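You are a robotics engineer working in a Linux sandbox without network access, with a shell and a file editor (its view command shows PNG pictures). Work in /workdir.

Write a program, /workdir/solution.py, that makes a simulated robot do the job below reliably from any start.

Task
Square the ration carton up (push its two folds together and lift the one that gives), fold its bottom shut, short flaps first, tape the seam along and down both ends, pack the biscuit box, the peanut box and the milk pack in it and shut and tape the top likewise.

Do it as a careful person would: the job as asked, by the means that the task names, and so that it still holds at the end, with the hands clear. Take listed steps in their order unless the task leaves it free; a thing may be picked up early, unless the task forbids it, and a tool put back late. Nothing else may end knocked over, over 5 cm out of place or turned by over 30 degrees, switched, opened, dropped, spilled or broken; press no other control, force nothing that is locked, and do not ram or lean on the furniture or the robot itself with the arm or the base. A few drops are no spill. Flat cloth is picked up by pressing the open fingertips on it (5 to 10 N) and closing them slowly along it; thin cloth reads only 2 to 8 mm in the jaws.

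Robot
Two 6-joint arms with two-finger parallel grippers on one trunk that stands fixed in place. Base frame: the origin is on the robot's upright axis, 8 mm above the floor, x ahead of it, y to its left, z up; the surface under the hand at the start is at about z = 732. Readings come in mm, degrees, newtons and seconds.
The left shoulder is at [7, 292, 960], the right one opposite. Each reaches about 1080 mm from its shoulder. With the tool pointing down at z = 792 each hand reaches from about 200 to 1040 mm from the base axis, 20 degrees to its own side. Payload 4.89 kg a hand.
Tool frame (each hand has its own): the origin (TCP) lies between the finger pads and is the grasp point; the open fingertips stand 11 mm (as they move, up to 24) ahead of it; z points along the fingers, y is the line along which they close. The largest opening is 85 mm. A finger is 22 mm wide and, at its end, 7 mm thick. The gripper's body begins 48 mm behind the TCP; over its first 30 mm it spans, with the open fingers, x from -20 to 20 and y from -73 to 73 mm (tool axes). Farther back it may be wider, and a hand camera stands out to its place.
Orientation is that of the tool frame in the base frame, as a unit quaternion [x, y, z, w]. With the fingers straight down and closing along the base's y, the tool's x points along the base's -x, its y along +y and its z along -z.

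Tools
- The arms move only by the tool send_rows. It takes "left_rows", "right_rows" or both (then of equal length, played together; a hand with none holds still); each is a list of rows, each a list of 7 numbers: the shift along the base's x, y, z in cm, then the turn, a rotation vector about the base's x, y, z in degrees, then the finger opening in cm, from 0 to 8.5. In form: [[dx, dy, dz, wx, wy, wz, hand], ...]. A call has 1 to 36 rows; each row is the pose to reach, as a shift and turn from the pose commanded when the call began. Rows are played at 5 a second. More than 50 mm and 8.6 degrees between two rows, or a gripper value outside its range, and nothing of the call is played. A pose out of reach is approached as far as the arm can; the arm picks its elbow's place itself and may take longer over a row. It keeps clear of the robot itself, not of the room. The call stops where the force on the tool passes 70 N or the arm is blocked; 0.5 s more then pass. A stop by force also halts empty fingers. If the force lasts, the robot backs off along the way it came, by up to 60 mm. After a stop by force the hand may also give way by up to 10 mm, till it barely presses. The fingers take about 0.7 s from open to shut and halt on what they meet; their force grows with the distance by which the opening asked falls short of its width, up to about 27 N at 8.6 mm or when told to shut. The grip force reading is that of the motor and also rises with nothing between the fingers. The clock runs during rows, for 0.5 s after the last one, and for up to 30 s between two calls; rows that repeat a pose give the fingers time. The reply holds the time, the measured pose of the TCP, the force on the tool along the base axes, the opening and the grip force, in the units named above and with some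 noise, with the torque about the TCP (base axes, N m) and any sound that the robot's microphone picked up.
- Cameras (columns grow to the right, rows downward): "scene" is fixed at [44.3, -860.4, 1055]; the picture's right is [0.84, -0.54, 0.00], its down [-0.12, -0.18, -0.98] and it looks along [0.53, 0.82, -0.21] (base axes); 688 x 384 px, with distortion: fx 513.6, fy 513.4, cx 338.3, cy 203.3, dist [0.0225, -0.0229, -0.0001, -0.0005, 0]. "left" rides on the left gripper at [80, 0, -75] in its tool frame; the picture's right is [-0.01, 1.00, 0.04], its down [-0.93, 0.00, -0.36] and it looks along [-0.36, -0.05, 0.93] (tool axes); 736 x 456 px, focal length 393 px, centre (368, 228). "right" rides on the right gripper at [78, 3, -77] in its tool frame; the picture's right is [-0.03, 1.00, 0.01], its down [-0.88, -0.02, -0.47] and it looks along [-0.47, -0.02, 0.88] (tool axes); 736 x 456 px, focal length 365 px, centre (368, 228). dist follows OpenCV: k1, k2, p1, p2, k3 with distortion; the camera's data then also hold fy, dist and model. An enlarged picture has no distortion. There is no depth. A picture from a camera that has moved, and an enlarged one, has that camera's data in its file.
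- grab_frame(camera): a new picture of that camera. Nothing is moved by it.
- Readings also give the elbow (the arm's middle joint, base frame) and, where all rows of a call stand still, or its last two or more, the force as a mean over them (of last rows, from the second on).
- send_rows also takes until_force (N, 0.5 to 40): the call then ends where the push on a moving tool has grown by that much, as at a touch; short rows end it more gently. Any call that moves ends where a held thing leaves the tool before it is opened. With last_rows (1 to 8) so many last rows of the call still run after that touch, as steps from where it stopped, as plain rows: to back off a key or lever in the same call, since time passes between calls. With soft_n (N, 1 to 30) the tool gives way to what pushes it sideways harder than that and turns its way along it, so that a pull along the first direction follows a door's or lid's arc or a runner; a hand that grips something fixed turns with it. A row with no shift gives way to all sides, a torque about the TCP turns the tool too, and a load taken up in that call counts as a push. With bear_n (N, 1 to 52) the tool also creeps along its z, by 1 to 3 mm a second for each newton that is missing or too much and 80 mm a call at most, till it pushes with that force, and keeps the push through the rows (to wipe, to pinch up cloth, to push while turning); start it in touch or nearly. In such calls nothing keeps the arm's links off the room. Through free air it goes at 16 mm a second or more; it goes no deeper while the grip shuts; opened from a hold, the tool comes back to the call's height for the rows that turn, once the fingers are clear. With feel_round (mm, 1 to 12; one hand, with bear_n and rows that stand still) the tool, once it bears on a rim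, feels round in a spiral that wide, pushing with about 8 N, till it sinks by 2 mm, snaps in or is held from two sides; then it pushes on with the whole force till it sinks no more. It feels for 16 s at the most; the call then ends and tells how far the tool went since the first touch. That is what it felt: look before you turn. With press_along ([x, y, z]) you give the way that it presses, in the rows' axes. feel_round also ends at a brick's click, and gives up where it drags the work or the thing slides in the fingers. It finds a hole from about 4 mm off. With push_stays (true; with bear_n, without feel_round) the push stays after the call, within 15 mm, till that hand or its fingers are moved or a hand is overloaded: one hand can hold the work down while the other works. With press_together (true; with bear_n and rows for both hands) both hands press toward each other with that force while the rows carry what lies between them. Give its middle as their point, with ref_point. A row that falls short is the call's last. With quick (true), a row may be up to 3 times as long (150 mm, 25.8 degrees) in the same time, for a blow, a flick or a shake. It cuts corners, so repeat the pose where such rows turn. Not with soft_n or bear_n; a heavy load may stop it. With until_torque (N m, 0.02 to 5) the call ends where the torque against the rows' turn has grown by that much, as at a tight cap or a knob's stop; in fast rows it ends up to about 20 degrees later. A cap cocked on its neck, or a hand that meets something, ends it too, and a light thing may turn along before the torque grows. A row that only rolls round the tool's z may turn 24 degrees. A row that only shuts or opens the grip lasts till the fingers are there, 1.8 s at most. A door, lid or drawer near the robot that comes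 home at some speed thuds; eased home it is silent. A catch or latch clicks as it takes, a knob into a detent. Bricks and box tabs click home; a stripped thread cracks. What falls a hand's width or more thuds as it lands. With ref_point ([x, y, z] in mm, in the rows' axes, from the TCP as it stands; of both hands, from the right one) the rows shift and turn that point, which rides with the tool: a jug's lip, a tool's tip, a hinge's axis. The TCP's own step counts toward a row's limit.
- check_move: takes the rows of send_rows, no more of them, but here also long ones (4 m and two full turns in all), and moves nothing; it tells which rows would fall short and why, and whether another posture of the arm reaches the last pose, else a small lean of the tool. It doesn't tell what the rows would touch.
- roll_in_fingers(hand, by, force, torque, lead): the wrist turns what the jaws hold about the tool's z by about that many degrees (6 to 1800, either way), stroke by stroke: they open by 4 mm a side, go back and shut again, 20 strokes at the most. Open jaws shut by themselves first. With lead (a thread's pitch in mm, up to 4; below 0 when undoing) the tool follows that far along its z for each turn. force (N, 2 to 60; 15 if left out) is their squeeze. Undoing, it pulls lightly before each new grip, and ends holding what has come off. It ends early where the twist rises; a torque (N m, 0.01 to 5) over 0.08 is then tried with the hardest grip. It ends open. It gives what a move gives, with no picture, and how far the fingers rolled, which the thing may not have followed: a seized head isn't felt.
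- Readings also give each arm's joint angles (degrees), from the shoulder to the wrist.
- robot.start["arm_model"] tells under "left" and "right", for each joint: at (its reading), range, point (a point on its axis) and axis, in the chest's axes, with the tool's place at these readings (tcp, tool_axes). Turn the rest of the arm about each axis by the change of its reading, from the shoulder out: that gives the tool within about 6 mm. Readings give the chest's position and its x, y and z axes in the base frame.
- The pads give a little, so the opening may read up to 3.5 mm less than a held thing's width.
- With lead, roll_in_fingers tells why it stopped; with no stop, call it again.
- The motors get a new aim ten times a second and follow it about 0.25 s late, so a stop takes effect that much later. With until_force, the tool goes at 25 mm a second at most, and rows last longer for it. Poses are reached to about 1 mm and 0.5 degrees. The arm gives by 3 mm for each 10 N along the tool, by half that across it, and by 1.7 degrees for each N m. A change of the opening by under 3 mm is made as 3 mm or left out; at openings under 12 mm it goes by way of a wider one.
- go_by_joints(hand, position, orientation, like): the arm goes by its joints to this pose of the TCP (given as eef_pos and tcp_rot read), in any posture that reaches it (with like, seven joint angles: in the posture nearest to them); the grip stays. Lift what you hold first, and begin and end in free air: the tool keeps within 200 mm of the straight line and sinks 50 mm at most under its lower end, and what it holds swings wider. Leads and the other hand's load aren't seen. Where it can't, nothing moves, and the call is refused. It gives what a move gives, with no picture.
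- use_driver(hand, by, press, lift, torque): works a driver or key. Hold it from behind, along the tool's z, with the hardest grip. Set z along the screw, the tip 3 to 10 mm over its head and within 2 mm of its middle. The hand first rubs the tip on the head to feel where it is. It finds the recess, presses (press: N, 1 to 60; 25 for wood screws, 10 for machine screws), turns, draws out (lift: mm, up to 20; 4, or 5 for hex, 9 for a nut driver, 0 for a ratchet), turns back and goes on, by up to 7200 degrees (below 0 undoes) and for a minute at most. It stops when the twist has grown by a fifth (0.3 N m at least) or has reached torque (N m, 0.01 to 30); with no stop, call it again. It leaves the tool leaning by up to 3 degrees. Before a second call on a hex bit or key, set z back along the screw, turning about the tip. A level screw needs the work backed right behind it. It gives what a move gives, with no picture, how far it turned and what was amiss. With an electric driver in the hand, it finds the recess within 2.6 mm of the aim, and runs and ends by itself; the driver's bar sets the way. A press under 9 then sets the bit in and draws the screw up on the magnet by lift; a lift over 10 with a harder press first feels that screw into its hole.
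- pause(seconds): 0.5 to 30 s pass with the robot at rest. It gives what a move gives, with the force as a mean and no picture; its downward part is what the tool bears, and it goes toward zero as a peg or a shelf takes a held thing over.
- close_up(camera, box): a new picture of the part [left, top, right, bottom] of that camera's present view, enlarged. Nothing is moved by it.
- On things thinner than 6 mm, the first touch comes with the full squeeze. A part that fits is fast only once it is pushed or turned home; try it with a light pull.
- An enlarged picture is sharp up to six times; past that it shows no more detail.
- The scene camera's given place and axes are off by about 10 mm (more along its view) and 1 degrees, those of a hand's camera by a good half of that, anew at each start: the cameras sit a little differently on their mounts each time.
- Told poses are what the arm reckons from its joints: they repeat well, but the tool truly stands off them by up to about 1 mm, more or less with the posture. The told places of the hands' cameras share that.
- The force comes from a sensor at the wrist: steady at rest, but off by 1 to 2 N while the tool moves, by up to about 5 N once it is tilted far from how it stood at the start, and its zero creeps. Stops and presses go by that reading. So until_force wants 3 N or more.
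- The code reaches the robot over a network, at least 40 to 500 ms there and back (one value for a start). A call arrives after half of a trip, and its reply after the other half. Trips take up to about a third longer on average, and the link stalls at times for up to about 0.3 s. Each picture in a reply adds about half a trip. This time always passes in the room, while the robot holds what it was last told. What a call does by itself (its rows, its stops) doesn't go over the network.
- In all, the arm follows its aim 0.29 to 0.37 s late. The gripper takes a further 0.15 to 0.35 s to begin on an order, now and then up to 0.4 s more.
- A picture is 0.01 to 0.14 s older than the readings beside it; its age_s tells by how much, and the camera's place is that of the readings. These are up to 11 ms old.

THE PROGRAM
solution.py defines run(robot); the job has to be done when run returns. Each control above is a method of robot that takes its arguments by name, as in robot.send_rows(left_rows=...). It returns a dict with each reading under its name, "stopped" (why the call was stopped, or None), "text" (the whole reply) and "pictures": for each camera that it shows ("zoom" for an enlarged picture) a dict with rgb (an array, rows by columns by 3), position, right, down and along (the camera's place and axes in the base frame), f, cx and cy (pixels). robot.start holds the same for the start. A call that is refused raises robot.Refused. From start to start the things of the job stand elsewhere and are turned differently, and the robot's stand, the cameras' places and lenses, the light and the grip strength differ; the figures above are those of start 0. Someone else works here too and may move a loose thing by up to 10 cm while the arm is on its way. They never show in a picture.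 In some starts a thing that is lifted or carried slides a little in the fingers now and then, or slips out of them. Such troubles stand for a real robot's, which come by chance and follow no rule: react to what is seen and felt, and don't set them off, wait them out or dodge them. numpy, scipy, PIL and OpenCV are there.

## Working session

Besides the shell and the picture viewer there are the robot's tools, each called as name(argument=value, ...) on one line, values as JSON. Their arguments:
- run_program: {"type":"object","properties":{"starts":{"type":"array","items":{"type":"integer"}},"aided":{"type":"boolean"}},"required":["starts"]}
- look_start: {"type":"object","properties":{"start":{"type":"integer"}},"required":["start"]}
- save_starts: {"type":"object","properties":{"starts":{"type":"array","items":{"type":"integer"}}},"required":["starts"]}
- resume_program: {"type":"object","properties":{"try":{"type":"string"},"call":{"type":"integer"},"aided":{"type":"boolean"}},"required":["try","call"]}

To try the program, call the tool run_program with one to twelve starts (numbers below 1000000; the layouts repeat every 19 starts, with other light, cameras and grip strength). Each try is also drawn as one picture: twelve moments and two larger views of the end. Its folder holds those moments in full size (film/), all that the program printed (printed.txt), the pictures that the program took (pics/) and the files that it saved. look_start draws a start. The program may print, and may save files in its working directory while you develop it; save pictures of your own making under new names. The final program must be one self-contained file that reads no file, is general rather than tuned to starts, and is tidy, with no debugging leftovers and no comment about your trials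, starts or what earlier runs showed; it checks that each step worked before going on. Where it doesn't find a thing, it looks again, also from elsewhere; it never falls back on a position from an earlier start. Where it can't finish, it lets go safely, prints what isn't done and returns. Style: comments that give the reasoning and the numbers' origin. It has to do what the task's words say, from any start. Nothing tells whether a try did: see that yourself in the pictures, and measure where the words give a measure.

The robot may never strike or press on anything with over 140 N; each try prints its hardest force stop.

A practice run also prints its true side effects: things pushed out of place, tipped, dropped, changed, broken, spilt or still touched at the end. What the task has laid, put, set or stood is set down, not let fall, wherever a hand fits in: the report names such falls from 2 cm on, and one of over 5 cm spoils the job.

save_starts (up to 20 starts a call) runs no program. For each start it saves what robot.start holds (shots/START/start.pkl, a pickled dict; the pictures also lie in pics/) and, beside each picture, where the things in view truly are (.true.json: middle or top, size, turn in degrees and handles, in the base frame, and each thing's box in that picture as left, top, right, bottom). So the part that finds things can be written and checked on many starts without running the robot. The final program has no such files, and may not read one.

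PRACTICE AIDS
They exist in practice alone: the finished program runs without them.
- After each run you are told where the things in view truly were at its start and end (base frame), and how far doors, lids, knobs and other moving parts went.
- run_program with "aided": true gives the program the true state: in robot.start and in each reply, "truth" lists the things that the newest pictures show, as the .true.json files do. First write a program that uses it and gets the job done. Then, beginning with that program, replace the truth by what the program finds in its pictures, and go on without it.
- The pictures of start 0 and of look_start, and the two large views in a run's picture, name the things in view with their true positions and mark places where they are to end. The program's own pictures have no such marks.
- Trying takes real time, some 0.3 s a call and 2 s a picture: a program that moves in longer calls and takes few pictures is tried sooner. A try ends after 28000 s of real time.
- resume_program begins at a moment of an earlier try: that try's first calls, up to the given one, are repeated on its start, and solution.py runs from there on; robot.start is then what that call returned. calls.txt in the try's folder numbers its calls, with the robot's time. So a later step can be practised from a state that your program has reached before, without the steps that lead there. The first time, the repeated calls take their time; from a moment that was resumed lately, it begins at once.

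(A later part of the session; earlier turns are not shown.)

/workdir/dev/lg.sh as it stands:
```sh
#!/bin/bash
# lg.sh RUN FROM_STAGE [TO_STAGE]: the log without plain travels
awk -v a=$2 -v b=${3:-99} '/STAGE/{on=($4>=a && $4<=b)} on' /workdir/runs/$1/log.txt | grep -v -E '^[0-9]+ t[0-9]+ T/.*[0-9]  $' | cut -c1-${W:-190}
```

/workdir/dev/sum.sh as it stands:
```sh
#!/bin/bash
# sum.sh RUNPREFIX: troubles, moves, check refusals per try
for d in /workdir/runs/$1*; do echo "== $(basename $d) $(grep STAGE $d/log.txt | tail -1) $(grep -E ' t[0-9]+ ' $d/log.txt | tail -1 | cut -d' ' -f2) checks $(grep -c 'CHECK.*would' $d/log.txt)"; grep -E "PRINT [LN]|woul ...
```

run_program(starts=[144,145,146,147,148,149,150,151,152,153], aided=true)

```text
start 144: the program ran to its end; ended at 1374 s after 625 calls; force stops 0; side effects: none; picture: runs/071_start144/film.png
truly, at the start (base frame, mm): ration carton middle [456.0, -147.0, 737.0], turned -78.0 degrees; biscuit box middle [401.0, 203.0, 755.0], turned -81.0 degrees; ration carton inside top [407.0, -157.0, 809.0], turned -78.0 degrees; peanut box middle [333.0, 54.0, 752.0], turned -35.0 degrees; milk pack middle [440.0, 66.0, 784.0], turned -97.0 degrees; red tape gun middle [529.0, -539.0, 764.0], turned 34.0 degrees; ration carton back top flap middle [574.0, -265.0, 746.0], turned to 0.0 degrees (shut 90.0, open 0.0); ration carton back wall middle [485.0, -284.0, 746.0], turned to 178.0 degrees (shut 90.0, open 0.0); ration carton left top flap middle [534.0, -95.0, 743.0], turned to 0.0 degrees (shut 90.0, open 0.0); ration carton back bottom flap middle [395.0, -303.0, 746.0], turned to 0.0 degrees (shut 90.0, open 0.0); leaflet middle [797.0, -205.0, 868.0], turned -80.0 degrees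; ration carton left wall middle [448.0, -113.0, 743.0], turned to 2.0 degrees (shut 90.0, open 0.0); ration carton front top flap middle [545.0, -128.0, 737.0], turned to 0.0 degrees (shut 90.0, open 0.0)
truly, at the end (base frame, mm): ration carton middle [532.0, -211.0, 792.0], turned 157.0 degrees; red tape gun middle [526.0, -535.0, 764.0], turned 34.0 degrees
truly, parts that move: ration carton back top flap turns from 90 (shut) to 0 (open) degrees: 0 at the start, -88.9 to 90.3 on the way, 90.3 at the end; ration carton back wall turns from 90 (shut) to 0 (open) degrees: 178 at the start, 45 to 178 on the way, 91.9 at the end; ration carton left top flap turns from 90 (shut) to 0 (open) degrees: 0 at the start, 0 to 145.7 on the way, 90 at the end; ration carton back bottom flap turns from 90 (shut) to 0 (open) degrees: 0 at the start, -1.4 to 90.3 on the way, 90 at the end; ration carton left wall turns from 90 (shut) to 0 (open) degrees: 2 at the start, 2 to 135 on the way, 88.1 at the end; ration carton front top flap turns from 90 (shut) to 0 (open) degrees: 0 at the start, -88.1 to 90.3 on the way, 90.3 at the end; ration carton left bottom flap turns from 90 (shut) to 0 (open) degrees: 0 at the start, 0 to 145.4 on the way, 89.7 at the end; ration carton front bottom flap turns from 90 (shut) to 0 (open) degrees: 0 at the start, -1.4 to 90.3 on the way, 90 at the end
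Letting go, because the roller caught on an edge.
Letting go, because the roller did not bear on the carton's end.
Letting go, because the roller did not bear on the carton's end.
Letting go, because the roller did not bear on the carton's end.
Not done: tape the top; put the tape gun back; take the hands away
real 1593

start 145: the program ran to its end; ended at 915 s after 473 calls; force stops 0; side effects: none; picture: runs/071_start145/film.png
truly, at the start (base frame, mm): biscuit box middle [447.0, 98.0, 756.0], turned 138.0 degrees; ration carton inside top [471.0, -90.0, 808.0], turned -131.0 degrees; peanut box middle [590.0, 196.0, 752.0], turned -171.0 degrees; milk pack middle [530.0, 24.0, 783.0], turned -23.0 degrees; leaflet middle [760.0, -280.0, 867.0], turned -94.0 degrees; ration carton left top flap middle [598.0, -153.0, 742.0], turned to 0.0 degrees (shut 90.0, open 0.0); ration carton front top flap middle [578.0, -182.0, 736.0], turned to 0.0 degrees (shut 90.0, open 0.0); ration carton back top flap middle [486.0, -288.0, 745.0], turned to 0.0 degrees (shut 90.0, open 0.0); ration carton left wall middle [532.0, -96.0, 742.0], turned to 2.0 degrees (shut 90.0, open 0.0); ration carton back wall middle [417.0, -228.0, 745.0], turned to 178.0 degrees (shut 90.0, open 0.0); ration carton left bottom flap middle [466.0, -38.0, 742.0], turned to 0.0 degrees (shut 90.0, open 0.0); red tape gun middle [417.0, -499.0, 763.0], turned 14.0 degrees; ration carton front bottom flap middle [440.0, -62.0, 736.0], turned to 0.0 degrees (shut 90.0, open 0.0)
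truly, at the end (base frame, mm): ration carton middle [472.0, -209.0, 792.0], turned 158.0 degrees; red tape gun middle [417.0, -499.0, 763.0], turned 15.0 degrees
truly, parts that move: ration carton left top flap turns from 90 (shut) to 0 (open) degrees: 0 at the start, 0 to 147.6 on the way, 90 at the end; ration carton front top flap turns from 90 (shut) to 0 (open) degrees: 0 at the start, -88 to 90.3 on the way, 90.3 at the end; ration carton back top flap turns from 90 (shut) to 0 (open) degrees: 0 at the start, -88 to 90.3 on the way, 90.3 at the end; ration carton left wall turns from 90 (shut) to 0 (open) degrees: 2 at the start, 2 to 134.7 on the way, 87.2 at the end; ration carton back wall turns from 90 (shut) to 0 (open) degrees: 178 at the start, 45.3 to 178 on the way, 92.8 at the end; ration carton left bottom flap turns from 90 (shut) to 0 (open) degrees: 0 at the start, 0 to 147.7 on the way, 89.7 at the end; ration carton front bottom flap turns from 90 (shut) to 0 (open) degrees: 0 at the start, -1.5 to 90.3 on the way, 90 at the end; ration carton back bottom flap turns from 90 (shut) to 0 (open) degrees: 0 at the start, -1.5 to 90.3 on the way, 90 at the end
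real 1051

start 146: the program ran to its end; ended at 771 s after 433 calls; force stops 0; side effects: none; picture: runs/071_start146/film.png
truly, at the start (base frame, mm): ration carton middle [467.0, -33.0, 740.0], turned -78.0 degrees; biscuit box middle [319.0, 208.0, 757.0], turned -51.0 degrees; ration carton inside top [418.0, -43.0, 812.0], turned -78.0 degrees; peanut box middle [518.0, 230.0, 754.0], turned 138.0 degrees; milk pack middle [405.0, 137.0, 789.0], turned -30.0 degrees; ration carton back top flap middle [585.0, -150.0, 749.0], turned to 0.0 degrees (shut 90.0, open 0.0); ration carton back wall middle [496.0, -170.0, 749.0], turned to 178.0 degrees (shut 90.0, open 0.0); ration carton right top flap middle [589.0, -186.0, 743.0], turned to -0.0 degrees (shut 90.0, open 0.0); ration carton right wall middle [503.0, -204.0, 743.0], turned to 2.0 degrees (shut 90.0, open 0.0); ration carton front top flap middle [556.0, -14.0, 740.0], turned to 0.0 degrees (shut 90.0, open 0.0); ration carton left top flap middle [545.0, 20.0, 747.0], turned to 0.0 degrees (shut 90.0, open 0.0); ration carton left wall middle [459.0, 2.0, 747.0], turned to 2.0 degrees (shut 90.0, open 0.0); ration carton back bottom flap middle [407.0, -189.0, 749.0], turned to 0.0 degrees (shut 90.0, open 0.0); ration carton right bottom flap middle [418.0, -222.0, 743.0], turned to -0.0 degrees (shut 90.0, open 0.0); leaflet middle [837.0, -31.0, 871.0], turned -82.0 degrees; ration carton front bottom flap middle [377.0, -52.0, 740.0], turned to 0.0 degrees (shut 90.0, open 0.0)
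truly, at the end (base frame, mm): ration carton middle [549.0, 19.0, 796.0], turned -12.0 degrees
truly, parts that move: ration carton back top flap turns from 90 (shut) to 0 (open) degrees: 0 at the start, -88.9 to 90.3 on the way, 90.3 at the end; ration carton back wall turns from 90 (shut) to 0 (open) degrees: 178 at the start, 45 to 178 on the way, 91.9 at the end; ration carton right top flap turns from 90 (shut) to 0 (open) degrees: -0 at the start, -0 to 146.7 on the way, 90 at the end; ration carton right wall turns from 90 (shut) to 0 (open) degrees: 2 at the start, 2 to 135 on the way, 88.1 at the end; ration carton front top flap turns from 90 (shut) to 0 (open) degrees: 0 at the start, -88.2 to 90.3 on the way, 90.3 at the end; ration carton left top flap turns from 90 (shut) to 0 (open) degrees: 0 at the start, 0 to 145.1 on the way, 90 at the end; ration carton left wall turns from 90 (shut) to 0 (open) degrees: 2 at the start, 2 to 135 on the way, 88.1 at the end; ration carton back bottom flap turns from 90 (shut) to 0 (open) degrees: 0 at the start, -0.1 to 90.3 on the way, 90 at the end
real 955

start 147: the program ran to its end; ended at 909 s after 455 calls; force stops 0; side effects: none; picture: runs/071_start147/film.png
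truly, at the start (base frame, mm): ration carton middle [406.0, -149.0, 743.0], turned -90.0 degrees; biscuit box middle [404.0, 81.0, 762.0], turned 180.0 degrees; ration carton inside top [357.0, -149.0, 814.0], turned -90.0 degrees; peanut box middle [384.0, 188.0, 759.0], turned -155.0 degrees; milk pack middle [528.0, 101.0, 788.0], turned 40.0 degrees; ration carton back top flap middle [499.0, -288.0, 751.0], turned to 0.0 degrees (shut 90.0, open 0.0); leaflet middle [774.0, -97.0, 873.0], turned -102.0 degrees; ration carton back wall middle [407.0, -289.0, 751.0], turned to 178.0 degrees (shut 90.0, open 0.0); ration carton front top flap middle [497.0, -148.0, 743.0], turned to 0.0 degrees (shut 90.0, open 0.0); red tape gun middle [497.0, -602.0, 770.0], turned -54.0 degrees; ration carton left top flap middle [493.0, -113.0, 749.0], turned to 0.0 degrees (shut 90.0, open 0.0); ration carton back bottom flap middle [316.0, -289.0, 751.0], turned to 0.0 degrees (shut 90.0, open 0.0); ration carton left wall middle [406.0, -114.0, 749.0], turned to 2.0 degrees (shut 90.0, open 0.0)
truly, at the end (base frame, mm): ration carton middle [469.0, -208.0, 798.0], turned 156.0 degrees; red tape gun middle [496.0, -603.0, 770.0], turned -55.0 degrees
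truly, parts that move: ration carton back top flap turns from 90 (shut) to 0 (open) degrees: 0 at the start, -88.3 to 90.3 on the way, 90.3 at the end; ration carton back wall turns from 90 (shut) to 0 (open) degrees: 178 at the start, 45.1 to 178 on the way, 92.5 at the end; ration carton front top flap turns from 90 (shut) to 0 (open) degrees: 0 at the start, -88.7 to 90.3 on the way, 90.3 at the end; ration carton left top flap turns from 90 (shut) to 0 (open) degrees: 0 at the start, 0 to 148.8 on the way, 90 at the end; ration carton back bottom flap turns from 90 (shut) to 0 (open) degrees: 0 at the start, -1.3 to 90.3 on the way, 90 at the end; ration carton left wall turns from 90 (shut) to 0 (open) degrees: 2 at the start, 2 to 134.9 on the way, 87.5 at the end; ration carton left bottom flap turns from 90 (shut) to 0 (open) degrees: 0 at the start, 0 to 147.8 on the way, 89.7 at the end; ration carton front bottom flap turns from 90 (shut) to 0 (open) degrees: 0 at the start, -1.2 to 90.3 on the way, 90 at the end
real 1050

start 148: the program ran to its end; ended at 945 s after 442 calls; force stops 0; side effects: none; picture: runs/071_start148/film.png
truly, at the start (base frame, mm): ration carton middle [643.0, -154.0, 741.0], turned -92.0 degrees; biscuit box middle [739.0, 184.0, 758.0], turned 7.0 degrees; ration carton inside top [594.0, -153.0, 813.0], turned -92.0 degrees; peanut box middle [756.0, 61.0, 755.0], turned -12.0 degrees; milk pack middle [866.0, 105.0, 790.0], turned 177.0 degrees; ration carton back wall middle [639.0, -294.0, 750.0], turned to 178.0 degrees (shut 90.0, open 0.0); ration carton right bottom flap middle [551.0, -327.0, 743.0], turned to -0.0 degrees (shut 90.0, open 0.0); ration carton back bottom flap middle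 [548.0, -292.0, 750.0], turned to 0.0 degrees (shut 90.0, open 0.0); ration carton back top flap middle [731.0, -297.0, 750.0], turned to 0.0 degrees (shut 90.0, open 0.0); red tape gun middle [627.0, -614.0, 768.0], turned 1.0 degrees; leaflet middle [922.0, -282.0, 872.0], turned -83.0 degrees; ration carton front bottom flap middle [552.0, -152.0, 741.0], turned to 0.0 degrees (shut 90.0, open 0.0); ration carton front top flap middle [735.0, -157.0, 741.0], turned to 0.0 degrees (shut 90.0, open 0.0); ration carton left wall middle [644.0, -119.0, 747.0], turned to 2.0 degrees (shut 90.0, open 0.0); ration carton left bottom flap middle [557.0, -117.0, 747.0], turned to 0.0 degrees (shut 90.0, open 0.0); ration carton left top flap middle [732.0, -122.0, 747.0], turned to 0.0 degrees (shut 90.0, open 0.0)
truly, at the end (base frame, mm): ration carton middle [622.0, -216.0, 797.0], turned 157.0 degrees; red tape gun middle [629.0, -616.0, 768.0], turned 2.0 degrees
truly, parts that move: ration carton back wall turns from 90 (shut) to 0 (open) degrees: 178 at the start, 45.1 to 178 on the way, 92.5 at the end; ration carton right bottom flap turns from 90 (shut) to 0 (open) degrees: -0 at the start, -0 to 145 on the way, 89.7 at the end; ration carton back bottom flap turns from 90 (shut) to 0 (open) degrees: 0 at the start, -1.5 to 90.3 on the way, 90 at the end; ration carton back top flap turns from 90 (shut) to 0 (open) degrees: 0 at the start, -87.7 to 90.3 on the way, 90.3 at the end; ration carton front bottom flap turns from 90 (shut) to 0 (open) degrees: 0 at the start, -1.2 to 90.3 on the way, 90 at the end; ration carton front top flap turns from 90 (shut) to 0 (open) degrees: 0 at the start, -87.4 to 90.3 on the way, 90.3 at the end; ration carton left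 wall turns from 90 (shut) to 0 (open) degrees: 2 at the start, 2 to 134.9 on the way, 87.5 at the end; ration carton left bottom flap turns from 90 (shut) to 0 (open) degrees: 0 at the start, 0 to 146.4 on the way, 89.7 at the end
real 1030

start 149: the program ran to its end; ended at 876 s after 505 calls; force stops 0; side effects: none; picture: runs/071_start149/film.png
truly, at the start (base frame, mm): ration carton middle [501.0, -210.0, 741.0], turned -113.0 degrees; biscuit box middle [307.0, -36.0, 759.0], turned 111.0 degrees; ration carton inside top [456.0, -191.0, 813.0], turned -113.0 degrees; peanut box middle [377.0, 222.0, 756.0], turned 44.0 degrees; milk pack middle [424.0, 64.0, 786.0], turned -26.0 degrees; ration carton back top flap middle [530.0, -375.0, 750.0], turned to 0.0 degrees (shut 90.0, open 0.0); ration carton back wall middle [446.0, -339.0, 750.0], turned to 178.0 degrees (shut 90.0, open 0.0); ration carton front top flap middle [585.0, -247.0, 741.0], turned to 0.0 degrees (shut 90.0, open 0.0); ration carton left top flap middle [596.0, -213.0, 748.0], turned to 0.0 degrees (shut 90.0, open 0.0); leaflet middle [776.0, -167.0, 872.0], turned -88.0 degrees; ration carton left wall middle [515.0, -178.0, 748.0], turned to 2.0 degrees (shut 90.0, open 0.0); ration carton back bottom flap middle [362.0, -302.0, 750.0], turned to 0.0 degrees (shut 90.0, open 0.0); ration carton front bottom flap middle [418.0, -174.0, 741.0], turned to 0.0 degrees (shut 90.0, open 0.0); ration carton left bottom flap middle [435.0, -143.0, 748.0], turned to 0.0 degrees (shut 90.0, open 0.0); red tape gun middle [621.0, -595.0, 768.0], turned -27.0 degrees
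truly, at the end (base frame, mm): ration carton middle [517.0, 17.0, 797.0], turned -13.0 degrees; red tape gun middle [622.0, -597.0, 768.0], turned -27.0 degrees; ration carton front top flap middle [510.0, -18.0, 852.0], turned to 90.3 degrees (shut 90.0, open 0.0)
truly, parts that move: ration carton back top flap turns from 90 (shut) to 0 (open) degrees: 0 at the start, -88.6 to 90.3 on the way, 90.3 at the end; ration carton back wall turns from 90 (shut) to 0 (open) degrees: 178 at the start, 45 to 178 on the way, 92.7 at the end; ration carton front top flap turns from 90 (shut) to 0 (open) degrees: 0 at the start, -88.6 to 90.3 on the way, 90.3 at the end; ration carton left top flap turns from 90 (shut) to 0 (open) degrees: 0 at the start, -0.4 to 144.7 on the way, 90 at the end; ration carton left wall turns from 90 (shut) to 0 (open) degrees: 2 at the start, 2 to 135 on the way, 87.3 at the end; ration carton back bottom flap turns from 90 (shut) to 0 (open) degrees: 0 at the start, 0 to 90.3 on the way, 90 at the end; ration carton front bottom flap turns from 90 (shut) to 0 (open) degrees: 0 at the start, 0 to 90.3 on the way, 90 at the end; ration carton left bottom flap turns from 90 (shut) to 0 (open) degrees: 0 at the start, 0 to 147.4 on the way, 89.7 at the end
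real 1045

start 150: the program ran to its end; ended at 963 s after 498 calls; force stops 0; side effects: none; picture: runs/071_start150/film.png
truly, at the start (base frame, mm): ration carton middle [356.0, -122.0, 734.0], turned -103.0 degrees; biscuit box middle [571.0, 226.0, 754.0], turned -110.0 degrees; ration carton inside top [308.0, -111.0, 806.0], turned -103.0 degrees; peanut box middle [406.0, 87.0, 751.0], turned 162.0 degrees; milk pack middle [559.0, 4.0, 777.0], turned -70.0 degrees; leaflet middle [779.0, -215.0, 865.0], turned -104.0 degrees; red tape gun middle [516.0, -553.0, 761.0], turned -27.0 degrees
truly, at the end (base frame, mm): ration carton middle [490.0, -99.0, 790.0], turned 167.0 degrees; red tape gun middle [515.0, -554.0, 761.0], turned -26.0 degrees; ration carton back top flap middle [508.0, 8.0, 845.0], turned to 90.3 degrees (shut 90.0, open 0.0); ration carton right top flap middle [434.0, -11.0, 841.0], turned to 90.0 degrees (shut 90.0, open 0.0); ration carton back wall middle [516.0, 43.0, 790.0], turned to 92.6 degrees (shut 90.0, open 0.0)
truly, parts that move: ration carton left bottom flap turns from 90 (shut) to 0 (open) degrees: 0 at the start, 0 to 146.9 on the way, 89.7 at the end; ration carton front bottom flap turns from 90 (shut) to 0 (open) degrees: 0 at the start, -1.5 to 90.4 on the way, 90 at the end; ration carton left wall turns from 90 (shut) to 0 (open) degrees: 2 at the start, 2 to 135 on the way, 87.4 at the end; ration carton back wall turns from 90 (shut) to 0 (open) degrees: 178 at the start, 45 to 178 on the way, 92.6 at the end; ration carton back bottom flap turns from 90 (shut) to 0 (open) degrees: 0 at the start, -1.5 to 90.3 on the way, 90 at the end; ration carton back top flap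 turns from 90 (shut) to 0 (open) degrees: 0 at the start, -88.2 to 90.3 on the way, 90.3 at the end; ration carton right wall turns from 90 (shut) to 0 (open) degrees: 2 at the start, 2 to 135 on the way, 87.4 at the end; ration carton right top flap turns from 90 (shut) to 0 (open) degrees: -0 at the start, -0.3 to 145 on the way, 90 at the end
real 1134

start 151: the program ran to its end; ended at 1164 s after 649 calls; force stops 0; side effects: none; picture: runs/071_start151/film.png
truly, at the start (base frame, mm): ration carton middle [635.0, -167.0, 735.0], turned -94.0 degrees; biscuit box middle [585.0, 118.0, 754.0], turned -30.0 degrees; ration carton inside top [585.0, -163.0, 807.0], turned -94.0 degrees; peanut box middle [751.0, 172.0, 751.0], turned 2.0 degrees; milk pack middle [832.0, -67.0, 781.0], turned -40.0 degrees; ration carton right wall middle [622.0, -342.0, 738.0], turned to 2.0 degrees (shut 90.0, open 0.0); ration carton right top flap middle [709.0, -348.0, 738.0], turned to -0.0 degrees (shut 90.0, open 0.0); ration carton back wall middle [625.0, -306.0, 744.0], turned to 178.0 degrees (shut 90.0, open 0.0); ration carton back top flap middle [716.0, -313.0, 744.0], turned to 0.0 degrees (shut 90.0, open 0.0); ration carton right bottom flap middle [535.0, -335.0, 738.0], turned to -0.0 degrees (shut 90.0, open 0.0); red tape gun middle [588.0, -596.0, 762.0], turned -16.0 degrees; ration carton back bottom flap middle [534.0, -300.0, 744.0], turned to 0.0 degrees (shut 90.0, open 0.0); leaflet middle [977.0, -322.0, 866.0], turned -101.0 degrees; ration carton front top flap middle [726.0, -174.0, 735.0], turned to 0.0 degrees (shut 90.0, open 0.0); ration carton left bottom flap middle [550.0, -125.0, 741.0], turned to 0.0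 degrees (shut 90.0, open 0.0); ration carton left wall middle [637.0, -132.0, 741.0], turned to 2.0 degrees (shut 90.0, open 0.0)
truly, at the end (base frame, mm): ration carton middle [620.0, -187.0, 791.0], turned 159.0 degrees; red tape gun middle [589.0, -597.0, 762.0], turned -16.0 degrees
truly, parts that move: ration carton right wall turns from 90 (shut) to 0 (open) degrees: 2 at the start, 2 to 134.9 on the way, 87.3 at the end; ration carton right top flap turns from 90 (shut) to 0 (open) degrees: -0 at the start, -0 to 145.7 on the way, 90 at the end; ration carton back wall turns from 90 (shut) to 0 (open) degrees: 178 at the start, 45.1 to 178 on the way, 92.7 at the end; ration carton back top flap turns from 90 (shut) to 0 (open) degrees: 0 at the start, -87.4 to 90.3 on the way, 90.3 at the end; ration carton right bottom flap turns from 90 (shut) to 0 (open) degrees: -0 at the start, -0 to 146.8 on the way, 89.7 at the end; ration carton back bottom flap turns from 90 (shut) to 0 (open) degrees: 0 at the start, -1.5 to 90.3 on the way, 90 at the end; ration carton front top flap turns from 90 (shut) to 0 (open) degrees: 0 at the start, -88.6 to 90.3 on the way, 90.3 at the end; ration carton left bottom flap turns from 90 (shut) to 0 (open) degrees: 0 at the start, 0 to 145.2 on the way, 89.7 at the end
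Letting go, because the load slipped from the fingers.
Letting go, because the load slipped from the fingers.
Letting go, because the load slipped from the fingers.
Letting go, because the load slipped from the fingers.
real 1308

start 152: the program ran to its end; ended at 1241 s after 659 calls; force stops 0; side effects: none; picture: runs/071_start152/film.png
truly, at the start (base frame, mm): ration carton middle [402.0, -167.0, 733.0], turned -79.0 degrees; biscuit box middle [342.0, 41.0, 752.0], turned 13.0 degrees; ration carton inside top [353.0, -176.0, 805.0], turned -79.0 degrees; peanut box middle [453.0, 114.0, 749.0], turned 12.0 degrees; milk pack middle [620.0, 25.0, 777.0], turned 42.0 degrees; ration carton right top flap middle [521.0, -322.0, 736.0], turned to -0.0 degrees (shut 90.0, open 0.0); leaflet middle [784.0, -217.0, 864.0], turned -95.0 degrees; ration carton back top flap middle [518.0, -287.0, 742.0], turned to 0.0 degrees (shut 90.0, open 0.0); red tape gun middle [468.0, -621.0, 760.0], turned 32.0 degrees; ration carton back wall middle [429.0, -304.0, 742.0], turned to 178.0 degrees (shut 90.0, open 0.0); ration carton left top flap middle [481.0, -116.0, 740.0], turned to 0.0 degrees (shut 90.0, open 0.0); ration carton front top flap middle [492.0, -149.0, 733.0], turned to 0.0 degrees (shut 90.0, open 0.0); ration carton back bottom flap middle [339.0, -321.0, 742.0], turned to 0.0 degrees (shut 90.0, open 0.0); ration carton left wall middle [396.0, -132.0, 740.0], turned to 2.0 degrees (shut 90.0, open 0.0)
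truly, at the end (base frame, mm): ration carton middle [503.0, -192.0, 789.0], turned 158.0 degrees; red tape gun middle [476.0, -618.0, 760.0], turned 31.0 degrees
truly, parts that move: ration carton right top flap turns from 90 (shut) to 0 (open) degrees: -0 at the start, -0.2 to 145.6 on the way, 90 at the end; ration carton back top flap turns from 90 (shut) to 0 (open) degrees: 0 at the start, -88.1 to 90.3 on the way, 90.3 at the end; ration carton back wall turns from 90 (shut) to 0 (open) degrees: 178 at the start, 45 to 178 on the way, 92.7 at the end; ration carton left top flap turns from 90 (shut) to 0 (open) degrees: 0 at the start, 0 to 146.7 on the way, 90 at the end; ration carton front top flap turns from 90 (shut) to 0 (open) degrees: 0 at the start, -88.4 to 90.3 on the way, 90.3 at the end; ration carton back bottom flap turns from 90 (shut) to 0 (open) degrees: 0 at the start, -1.5 to 90.3 on the way, 90 at the end; ration carton left wall turns from 90 (shut) to 0 (open) degrees: 2 at the start, 2 to 135 on the way, 87.3 at the end; ration carton left bottom flap turns from 90 (shut) to 0 (open) degrees: 0 at the start, 0 to 147.7 on the way, 89.7 at the end
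Letting go, because the load slipped from the fingers.
Letting go, because the load slipped from the fingers.
Letting go, because the load slipped from the fingers.
real 1366

start 153: the program ran to its end; ended at 873 s after 463 calls; force stops 0; side effects: none; picture: runs/071_start153/film.png
truly, at the start (base frame, mm): ration carton middle [738.0, -180.0, 745.0], turned -101.0 degrees; biscuit box middle [773.0, 168.0, 763.0], turned 63.0 degrees; ration carton inside top [690.0, -171.0, 816.0], turned -101.0 degrees; peanut box middle [739.0, 0.0, 760.0], turned 74.0 degrees; milk pack middle [610.0, 94.0, 790.0], turned -119.0 degrees; red tape gun middle [700.0, -557.0, 772.0], turned 31.0 degrees; ration carton right wall middle [706.0, -353.0, 747.0], turned to 2.0 degrees (shut 90.0, open 0.0); ration carton back wall middle [713.0, -318.0, 753.0], turned to 178.0 degrees (shut 90.0, open 0.0); ration carton right bottom flap middle [620.0, -336.0, 747.0], turned to -0.0 degrees (shut 90.0, open 0.0); ration carton back bottom flap middle [623.0, -301.0, 753.0], turned to 0.0 degrees (shut 90.0, open 0.0); ration carton back top flap middle [802.0, -335.0, 753.0], turned to 0.0 degrees (shut 90.0, open 0.0); ration carton front bottom flap middle [649.0, -163.0, 745.0], turned to 0.0 degrees (shut 90.0, open 0.0); ration carton front top flap middle [828.0, -197.0, 745.0], turned to 0.0 degrees (shut 90.0, open 0.0); ration carton left wall middle [745.0, -146.0, 751.0], turned to 2.0 degrees (shut 90.0, open 0.0); ration carton left bottom flap middle [659.0, -130.0, 751.0], turned to 0.0 degrees (shut 90.0, open 0.0); ration carton left top flap middle [831.0, -162.0, 751.0], turned to 0.0 degrees (shut 90.0, open 0.0)
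truly, at the end (base frame, mm): ration carton middle [768.0, -154.0, 800.0], turned -23.0 degrees
truly, parts that move: ration carton right wall turns from 90 (shut) to 0 (open) degrees: 2 at the start, 2 to 134.7 on the way, 87.3 at the end; ration carton back wall turns from 90 (shut) to 0 (open) degrees: 178 at the start, 45.3 to 178 on the way, 92.7 at the end; ration carton right bottom flap turns from 90 (shut) to 0 (open) degrees: -0 at the start, -0 to 146.3 on the way, 89.7 at the end; ration carton back bottom flap turns from 90 (shut) to 0 (open) degrees: 0 at the start, -0.7 to 90.3 on the way, 90 at the end; ration carton back top flap turns from 90 (shut) to 0 (open) degrees: 0 at the start, -88.7 to 90.3 on the way, 90.3 at the end; ration carton front bottom flap turns from 90 (shut) to 0 (open) degrees: 0 at the start, -1.2 to 90.3 on the way, 90 at the end; ration carton front top flap turns from 90 (shut) to 0 (open) degrees: 0 at the start, -87.4 to 90.3 on the way, 90.3 at the end; ration carton left wall turns from 90 (shut) to 0 (open) degrees: 2 at the start, 2 to 134.7 on the way, 87.3 at the end
real 995
```

```bash
cd /workdir && H=12 dev/sum.sh 071 && python3 dev/grips.py 071 | tail -20
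```

```text
== 071_start144 385 # STAGE 17 tape the top t1374 checks 0
434 # PRINT Letting go, because the roller caught on an edge.
437 t929 let_go/persist L(-0.5 -0.2 1.4) R(-0.3 -1.1 -0.6) g0,44 w 85.0 21.8  ['stopped in row 3 (left hand): the held thing left the tool']
497 # PRINT Letting go, because the roller did not bear on the carton's end.
556 # PRINT Letting go, because the roller did not bear on the carton's end.
615 # PRINT Letting go, because the roller did not bear on the carton's end.
625 # PRINT Not done: tape the top; put the tape gun back; take the hands away
== 071_start145 471 # STAGE 19 take the hands away t915 checks 0
== 071_start146 431 # STAGE 19 take the hands away t771 checks 0
236 t386 roll/tip_over/persist L(-0.9 0.3 -0.3) R(1.6 -1.2 0.3) g0,0 w 73.9 73.9  ['stopped in row 3 (left hand): the held thing left the tool']
== 071_start147 453 # STAGE 19 take the hands away t909 checks 0
== 071_start148 440 # STAGE 19 take the hands away t945 checks 0
221 t445 roll/tip_over/persist L(1.4 -0.6 0.1) R(2.0 -1.1 0.4) g0,0 w 74.5 74.5  ['stopped in row 3 (right hand): the held thing left the tool']
== 071_start149 503 # STAGE 19 take the hands away t876 checks 0
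== 071_start150 496 # STAGE 19 take the hands away t963 checks 0
264 t480 roll/set_upright/persist L(-0.3 0.2 -1.3) R(0.7 0.2 -0.7) g0,0 w 74.0 74.4  ['stopped in row 3 (right hand): the held thing left the tool']
== 071_start151 647 # STAGE 19 take the hands away t1164 checks 0
226 t372 T/put_back L(-0.4 -0.5 0.3) R(0.1 1.1 -0.8) g0,23 w 85.2 0.0  ['stopped in row 22 (right hand): the held thing left the tool']
226 # PRINT Letting go, because the load slipped from the fingers.
292 t485 T/put_back L(-0.6 -0.1 0.2) R(-0.4 -1.2 -0.7) g0,18 w 49.5 0.0  ['stopped in row 9 (right hand): the held thing left the tool']
292 # PRINT Letting go, because the load slipped from the fingers.
363 t603 roll/tip_over/persist L(-1.6 -1.0 0.2) R(0.3 0.4 -2.2) g0,0 w 74.1 74.1  ['stopped in row 3 (left hand): the held thing left the tool']
458 t786 pick_up/pack/persist L(-0.5 -0.1 0.8) R(-0.3 0.0 -0.7) g0,0 w 46.8 25.2  ['stopped in row 5 (right hand): the held thing left the tool']
458 # PRINT Letting go, because the load slipped from the fingers.
492 t848 pick_up/pack/persist L(-0.2 -0.2 0.7) R(-0.5 0.7 -1.2) g0,0 w 47.7 26.1  ['stopped in row 5 (right hand): the held thing left the tool']
492 # PRINT Letting go, because the load slipped from the fingers.
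493 t849 let_go/persist L(-0.6 -0.1 1.0) R(0.1 0.6 -0.7) g0,0 w 47.7 26.1  ['right hand out of reach, approached as far as the arm can: row 4 (row 4: 
== 071_start152 657 # STAGE 19 take the hands away t1241 checks 0
249 t458 roll/tip_over/persist L(-2.4 -0.4 -1.2) R(1.7 0.5 2.2) g0,0 w 72.8 73.9  ['stopped in row 3 (right hand): the held thing left the tool']
406 t776 lay_strip/tape/persist L(0.3 -0.3 -0.9) R(-1.0 -0.6 0.8) g0,26 w 49.6 0.0  ['stopped in row 7 (right hand): the held thing left the tool']
406 # PRINT Letting go, because the load slipped from the fingers.
442 t833 put_back/fetch_gun/put_in_order L(0.4 0.1 -1.0) R(-0.2 -0.6 1.7) g0,2 w 50.0 0.4  ['stopped in row 9 (right hand): the held thing left the to
442 # PRINT Letting go, because the load slipped from the fingers.
594 t1129 T/put_back L(0.2 0.4 -0.9) R(-2.2 1.4 0.7) g0,24 w 84.7 0.0  ['stopped in row 26 (right hand): the held thing left the tool']
594 # PRINT Letting go, because the load slipped from the fingers.
== 071_start153 461 # STAGE 19 take the hands away t873 checks 0
254 t439 roll/set_upright/persist L(-1.0 -0.9 -0.6) R(-0.2 0.6 -1.5) g0,0 w 73.9 73.9  ['stopped in row 3 (right hand): the held thing left the tool']
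biscuit box (true, est-true, held-true, force, gmax)
[43 -0.3 -1.8 15 33] [46 +0.0 -1.9 23 35] [49 +0.2 -1.8 13 28] [43 +0.2 -2.2 17 24] [47 +0.3 -1.7 12 25] [47 +0.3 -1.8 18 26] [46 +0.4 -1.5 13 22] [48 +0.8 -1.2 11 28] [50 +0.8 -2.0 17 30] [44 +0.9 -2.0 15 28]
peanut box (true, est-true, held-true, force, gmax)
[51 -0.7 -1.5 18 25] [47 -0.6 -1.5 19 33] [52 -0.4 -1.3 20 26] [48 -0.4 -0.8 22 28] [50 -0.1 -1.2 24 35] [50 -0.1 -1.2 15 22] [54 +0.3 -0.8 21 30] [46 +0.5 -0.8 17 24] [53 +0.6 -1.0 16 28] [52 +0.8 -0.4 14 28]
milk pack (true, est-true, held-true, force, gmax)
[32 -1.5 -2.3 18 25] [31 -1.4 -2.2 13 22] [31 -0.6 -3.4 14 26] [30 -0.4 -1.9 20 30] [35 -0.2 -2.7 16 28] [30 +0.0 -1.6 13 28] [31 +0.2 -2.1 20 35] [31 +0.5 -2.0 16 33] [34 +8.0 +5.5 16 24] [30 +8.4 +5.5 11 28]
```

```bash
cd /workdir && W=170 dev/lg.sh 071_start144 17 | grep -v "travel\|CHECK" | head -90
```

```text
385 # STAGE 17 tape the top
388 = W- B - - - - T - - - - C[505, -201, 792] y154.0 t90
391 = W88 B 89 - 90 90 T 88 88 49 48 C[505, -201, 792] y154.0 t90 M[ 534.5 -135.   792. ]
394 = W- B - - - - T 88 - 49 - C[505, -201, 792] y154.0 t90
394 # spot find/locate/find_again (528.4 -535.8 734.1 30.0) 0.96
394 # fit locate/find_again/lay_strip (526.1 -533.0 734.1 33.4) [] 0.86 from 
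397 = W- B 89 - 90 - T 88 - 49 - C[505, -201, 792] y154.0 t90
397 # fit still_there/hover/take (530.4 -531.0 734.1 33.3) [] 0.70 from (526.1 -533.0 734.1 33.4)
397 # still gun hover/take/lay_strip 0.70
398 t833 take/lay_strip/tape L(-0.4 0.0 0.8) R(-0.6 -0.5 3.3) g0,0 w 50.3 50.3  
399 t836 grip/take/lay_strip L(-0.1 0.0 0.8) R(-1.8 -0.3 2.9) g0,44 w 50.3 21.8  
400 t839 lay_strip/tape/persist L(-0.3 0.0 0.9) R(0.5 1.0 -6.5) g0,44 w 50.3 21.8  
400 # way tape start (80, 0, 28, 81) 30
405 = W- B 89 - 90 90 T 88 - 49 48 C[505, -201, 792] y154.0 t90
408 # held gun [[-1.1 -1.9  8. ]] 0.49
411 t861 run_tape/lay_strip/tape L(2.4 0.6 20.9) R(-0.9 0.6 -2.0) g8,44 w 88.1 21.8  
412 t866 run_tape/lay_strip/tape L(2.5 0.8 20.8) R(-0.8 -0.2 -1.6) g8,44 w 88.1 21.8  
413 t868 lean/run_tape/lay_strip L(2.5 0.7 20.9) R(3.6 -3.0 -1.2) g8,44 w 88.1 21.8 rip 
414 t870 lean/run_tape/lay_strip L(1.9 1.1 20.9) R(5.3 -3.6 -0.9) g8,43 w 88.1 21.8  
415 t874 run_tape/lay_strip/tape L(0.2 1.9 21.2) R(5.1 -2.7 -2.7) g7,44 w 88.1 22.2 rip 
416 t877 run_tape/lay_strip/tape L(1.9 0.5 20.7) R(-0.7 0.0 0.9) g8,44 w 88.1 21.8 rip 
417 t879 press/run_tape/lay_strip L(2.1 0.9 20.7) R(-0.4 0.1 4.3) g7,44 w 88.1 21.8  
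418 t883 press/run_tape/lay_strip L(1.7 0.7 20.5) R(-1.0 -0.5 2.7) g8,44 w 88.1 21.8 rip, rip 
419 t885 run_tape/lay_strip/tape L(0.8 0.1 1.1) R(-1.4 -0.4 -0.3) g0,44 w 85.0 21.8  ['stopped in row 4 (left hand): the held thing left the tool']
420 t887 carry_on/run_tape/lay_strip L(0.8 0.1 1.0) R(-1.9 -0.5 5.3) g0,44 w 85.0 21.8  
421 t888 carry_on/run_tape/lay_strip L(0.8 0.3 1.4) R(-2.0 -0.5 5.8) g0,44 w 85.0 21.8  
424 t897 press/run_tape/lay_strip L(-0.5 -0.1 0.6) R(-0.9 -0.2 5.1) g0,44 w 85.0 21.8 rip, rip, rip 
425 t900 run_tape/lay_strip/tape L(-0.5 0.1 0.6) R(-1.1 -0.4 -2.3) g0,44 w 85.0 21.8  
425 # way tape end (-40, 35, 26) 29
426 t905 run_tape/lay_strip/tape L(-0.4 -0.1 0.7) R(-0.7 -1.5 0.1) g0,44 w 85.0 21.8  
429 t913 run_tape/lay_strip/tape L(-3.8 0.7 20.8) R(-0.8 -1.4 0.3) g1,43 w 85.4 21.8  
430 t915 lean/run_tape/lay_strip L(-3.6 0.2 20.8) R(-3.5 0.3 2.2) g0,44 w 85.4 21.8 rip 
431 t917 lean/run_tape/lay_strip L(-3.5 0.2 20.6) R(-4.6 0.1 2.9) g1,44 w 85.4 21.8  
432 t919 lean/run_tape/lay_strip L(-3.1 0.2 20.5) R(-5.1 0.6 0.9) g1,44 w 85.4 21.8  
433 t921 lean/run_tape/lay_strip L(-3.0 0.1 20.3) R(-5.6 1.1 1.2) g1,44 w 85.4 21.8  
434 t925 lean/run_tape/lay_strip L(7.5 -3.1 14.8) R(-23.6 7.1 23.9) g2,43 w 86.6 26.1  
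434 # PRINT Letting go, because the roller caught on an edge.
435 t926 grip/let_go/persist L(7.5 -3.0 14.8) R(-23.5 7.3 23.7) g2,43 w 86.6 26.1  
436 t928 let_go/persist L(-6.3 1.2 21.5) R(0.0 -1.7 -0.5) g5,44 w 87.4 21.8  
437 t929 let_go/persist L(-0.5 -0.2 1.4) R(-0.3 -1.1 -0.6) g0,44 w 85.0 21.8  ['stopped in row 3 (left hand): the held thing left the tool']
438 t931 carry_on/let_go/persist L(-0.4 -0.5 1.2) R(0.1 -1.0 -0.7) g0,43 w 85.0 21.8  
439 t933 carry_on/let_go/persist L(0.1 0.3 1.0) R(-0.1 -1.0 -0.6) g0,44 w 85.0 21.8  
440 t936 let_go/persist L(0.4 0.0 0.8) R(-0.1 -1.7 -0.1) g0,43 w 85.0 21.8 snap 
443 t950 put_back/let_go/persist L(-0.7 -0.5 0.4) R(-0.6 -0.5 -0.5) g0,44 w 85.0 21.8  
444 t952 touch/put_back/let_go L(-1.0 -0.3 0.4) R(-1.0 0.0 0.6) g0,43 w 85.0 21.8  ['stopped in row 5 (right hand): touch']
445 t954 grip/release/put_back L(-1.0 -0.3 0.5) R(-1.3 -0.3 2.2) g0,0 w 85.0 50.3  
446 t956 put_back/let_go/persist L(-1.3 -0.1 0.7) R(-0.8 -0.2 1.9) g0,0 w 85.0 50.3  
451 = MOVED biscuit box (array([ 487., -111.,  762.]), 65.0, 0) -> (array([ 509., -122.,  762.]), 67.0, 0)
451 = MOVED peanut box (array([ 582., -156.,  759.]), 64.0, 0) -> (array([ 606., -162.,  759.]), 66.0, 0)
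451 = MOVED milk pack (array([ 535., -134.,  787.]), -115.0, 0) -> (array([ 558., -142.,  787.]), -113.0, 0)
451 = W88 B 89 - 90 90 T 90 90 90 90 C[531, -210, 792] y157.0 t90 M[ 557.5 -143.5  792. ]
452 # fit locate_carton/put_in_order/persist (555.8 -142.0 734.1 156.4) [92.3 89.7 89.9 83.9 81.9] 0.77 from (533.2 -134.2 734.1 154.0)
455 = W- B - - - - T - - - - C[531, -210, 792] y157.0 t90
458 = W88 B 89 - 90 90 T 90 90 90 90 C[531, -210, 792] y157.0 t90 M[ 557.5 -143.5  792. ]
461 = W- B - - - - T 90 - 90 - C[531, -210, 792] y157.0 t90
461 # spot find/locate/find_again (528.4 -535.8 734.1 30.0) 0.96
461 # fit locate/find_again/lay_strip (525.6 -534.1 734.1 33.3) [] 0.86 from 
464 = W- B - - 90 - T 90 - 90 - C[531, -210, 792] y157.0 t90
464 # fit still_there/hover/take (530.0 -532.6 734.1 33.2) [] 0.77 from (525.6 -534.1 734.1 33.3)
464 # still gun hover/take/lay_strip 0.77
465 t986 take/lay_strip/tape L(-0.7 -0.3 0.9) R(-0.8 -0.6 3.2) g0,0 w 50.3 50.3  
466 t988 grip/take/lay_strip L(-0.7 -0.5 1.0) R(-0.8 -0.6 2.1) g0,44 w 50.3 21.8  
467 t992 lay_strip/tape/persist L(-0.7 -0.5 0.3) R(0.4 0.9 -6.0) g0,44 w 50.3 21.8  
467 # way tape start (80, 0, 28, 81) 8
472 = W- B 89 - 90 90 T 90 - 90 90 C[531, -210, 792] y157.0 t90
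475 # held gun [[-1.1 -2.4 10. ]] 0.54
478 t1013 run_tape/lay_strip/tape L(0.6 1.8 22.6) R(-1.1 0.1 -2.1) g2,43 w 85.4 21.8  
479 t1018 run_tape/lay_strip/tape L(0.3 1.5 22.7) R(-1.9 0.0 -2.0) g1,44 w 85.4 21.8  
480 t1021 lean/run_tape/lay_strip L(0.1 1.8 22.8) R(4.3 -2.3 -2.1) g2,44 w 85.4 21.8 rip 
481 t1024 run_tape/lay_strip/tape L(0.2 1.9 22.4) R(4.2 -2.2 -2.9) g2,44 w 85.4 21.8 rip 
482 t1028 run_tape/lay_strip/tape L(0.5 1.4 22.2) R(-0.2 0.3 3.5) g1,43 w 85.4 21.8 rip 
483 t1030 press/run_tape/lay_strip L(0.5 1.7 22.3) R(-0.1 0.6 4.9) g1,44 w 85.4 21.8  
484 t1034 press/run_tape/lay_strip L(0.7 1.5 22.4) R(-0.6 0.0 5.2) g1,44 w 85.4 21.8 rip, rip 
485 t1036 run_tape/lay_strip/tape L(0.2 0.3 1.1) R(-1.0 0.1 5.3) g0,44 w 85.0 21.8  
488 t1045 press/run_tape/lay_strip L(-0.9 -0.7 0.3) R(-1.2 -0.6 3.0) g0,44 w 85.0 21.8 rip, rip, rip 
489 t1047 run_tape/lay_strip/tape L(-0.8 -0.5 0.1) R(-1.3 0.2 -2.0) g0,44 w 85.0 21.8  
489 # way tape end (-40, 35, 26) 27
490 t1053 run_tape/lay_strip/tape L(-1.0 -0.7 0.2) R(-0.4 -1.6 -0.1) g0,44 w 85.0 21.8  
493 t1061 run_tape/lay_strip/tape L(-5.4 0.0 21.1) R(-0.3 -1.3 -0.4) g2,44 w 85.4 21.8  
494 t1063 lean/run_tape/lay_strip L(-5.2 -0.3 20.7) R(-1.4 -1.1 0.4) g2,44 w 85.4 21.8  
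495 t1065 lean/run_tape/lay_strip L(-5.3 -0.2 20.9) R(-0.2 -1.3 -1.0) g1,44 w 85.4 21.8  
496 t1067 lean/run_tape/lay_strip L(-4.9 0.0 20.9) R(-0.8 -1.2 -0.8) g1,44 w 85.4 21.8  
497 t1069 lean/run_tape/lay_strip L(-4.9 -0.2 20.6) R(-0.7 -1.5 -1.2) g1,44 w 85.4 21.8  
497 # PRINT Letting go, because the roller did not bear on the carton's end.
498 t1071 let_go/persist L(0.0 -0.8 1.1) R(-0.5 -1.3 -0.9) g0,44 w 85.0 21.8  
499 t1074 let_go/persist L(0.1 -0.9 1.3) R(-0.6 -1.6 -1.0) g0,44 w 85.0 21.8 snap 
502 t1088 put_back/let_go/persist L(-0.7 -0.9 0.0) R(-1.4 -0.4 0.9) g0,44 w 85.0 21.8  
503 t1090 touch/put_back/let_go L(-1.0 -0.5 0.5) R(-2.0 -0.2 1.3) g0,43 w 85.0 21.8  ['stopped in row 5 (right hand): touch']
504 t1092 grip/release/put_back L(-0.9 -0.7 0.6) R(-1.4 -0.7 1.9) g0,0 w 85.0 49.5  
505 t1094 put_back/let_go/persist L(-0.7 0.3 0.5) R(-1.1 -0.6 2.0) g0,0 w 85.0 49.5  
```

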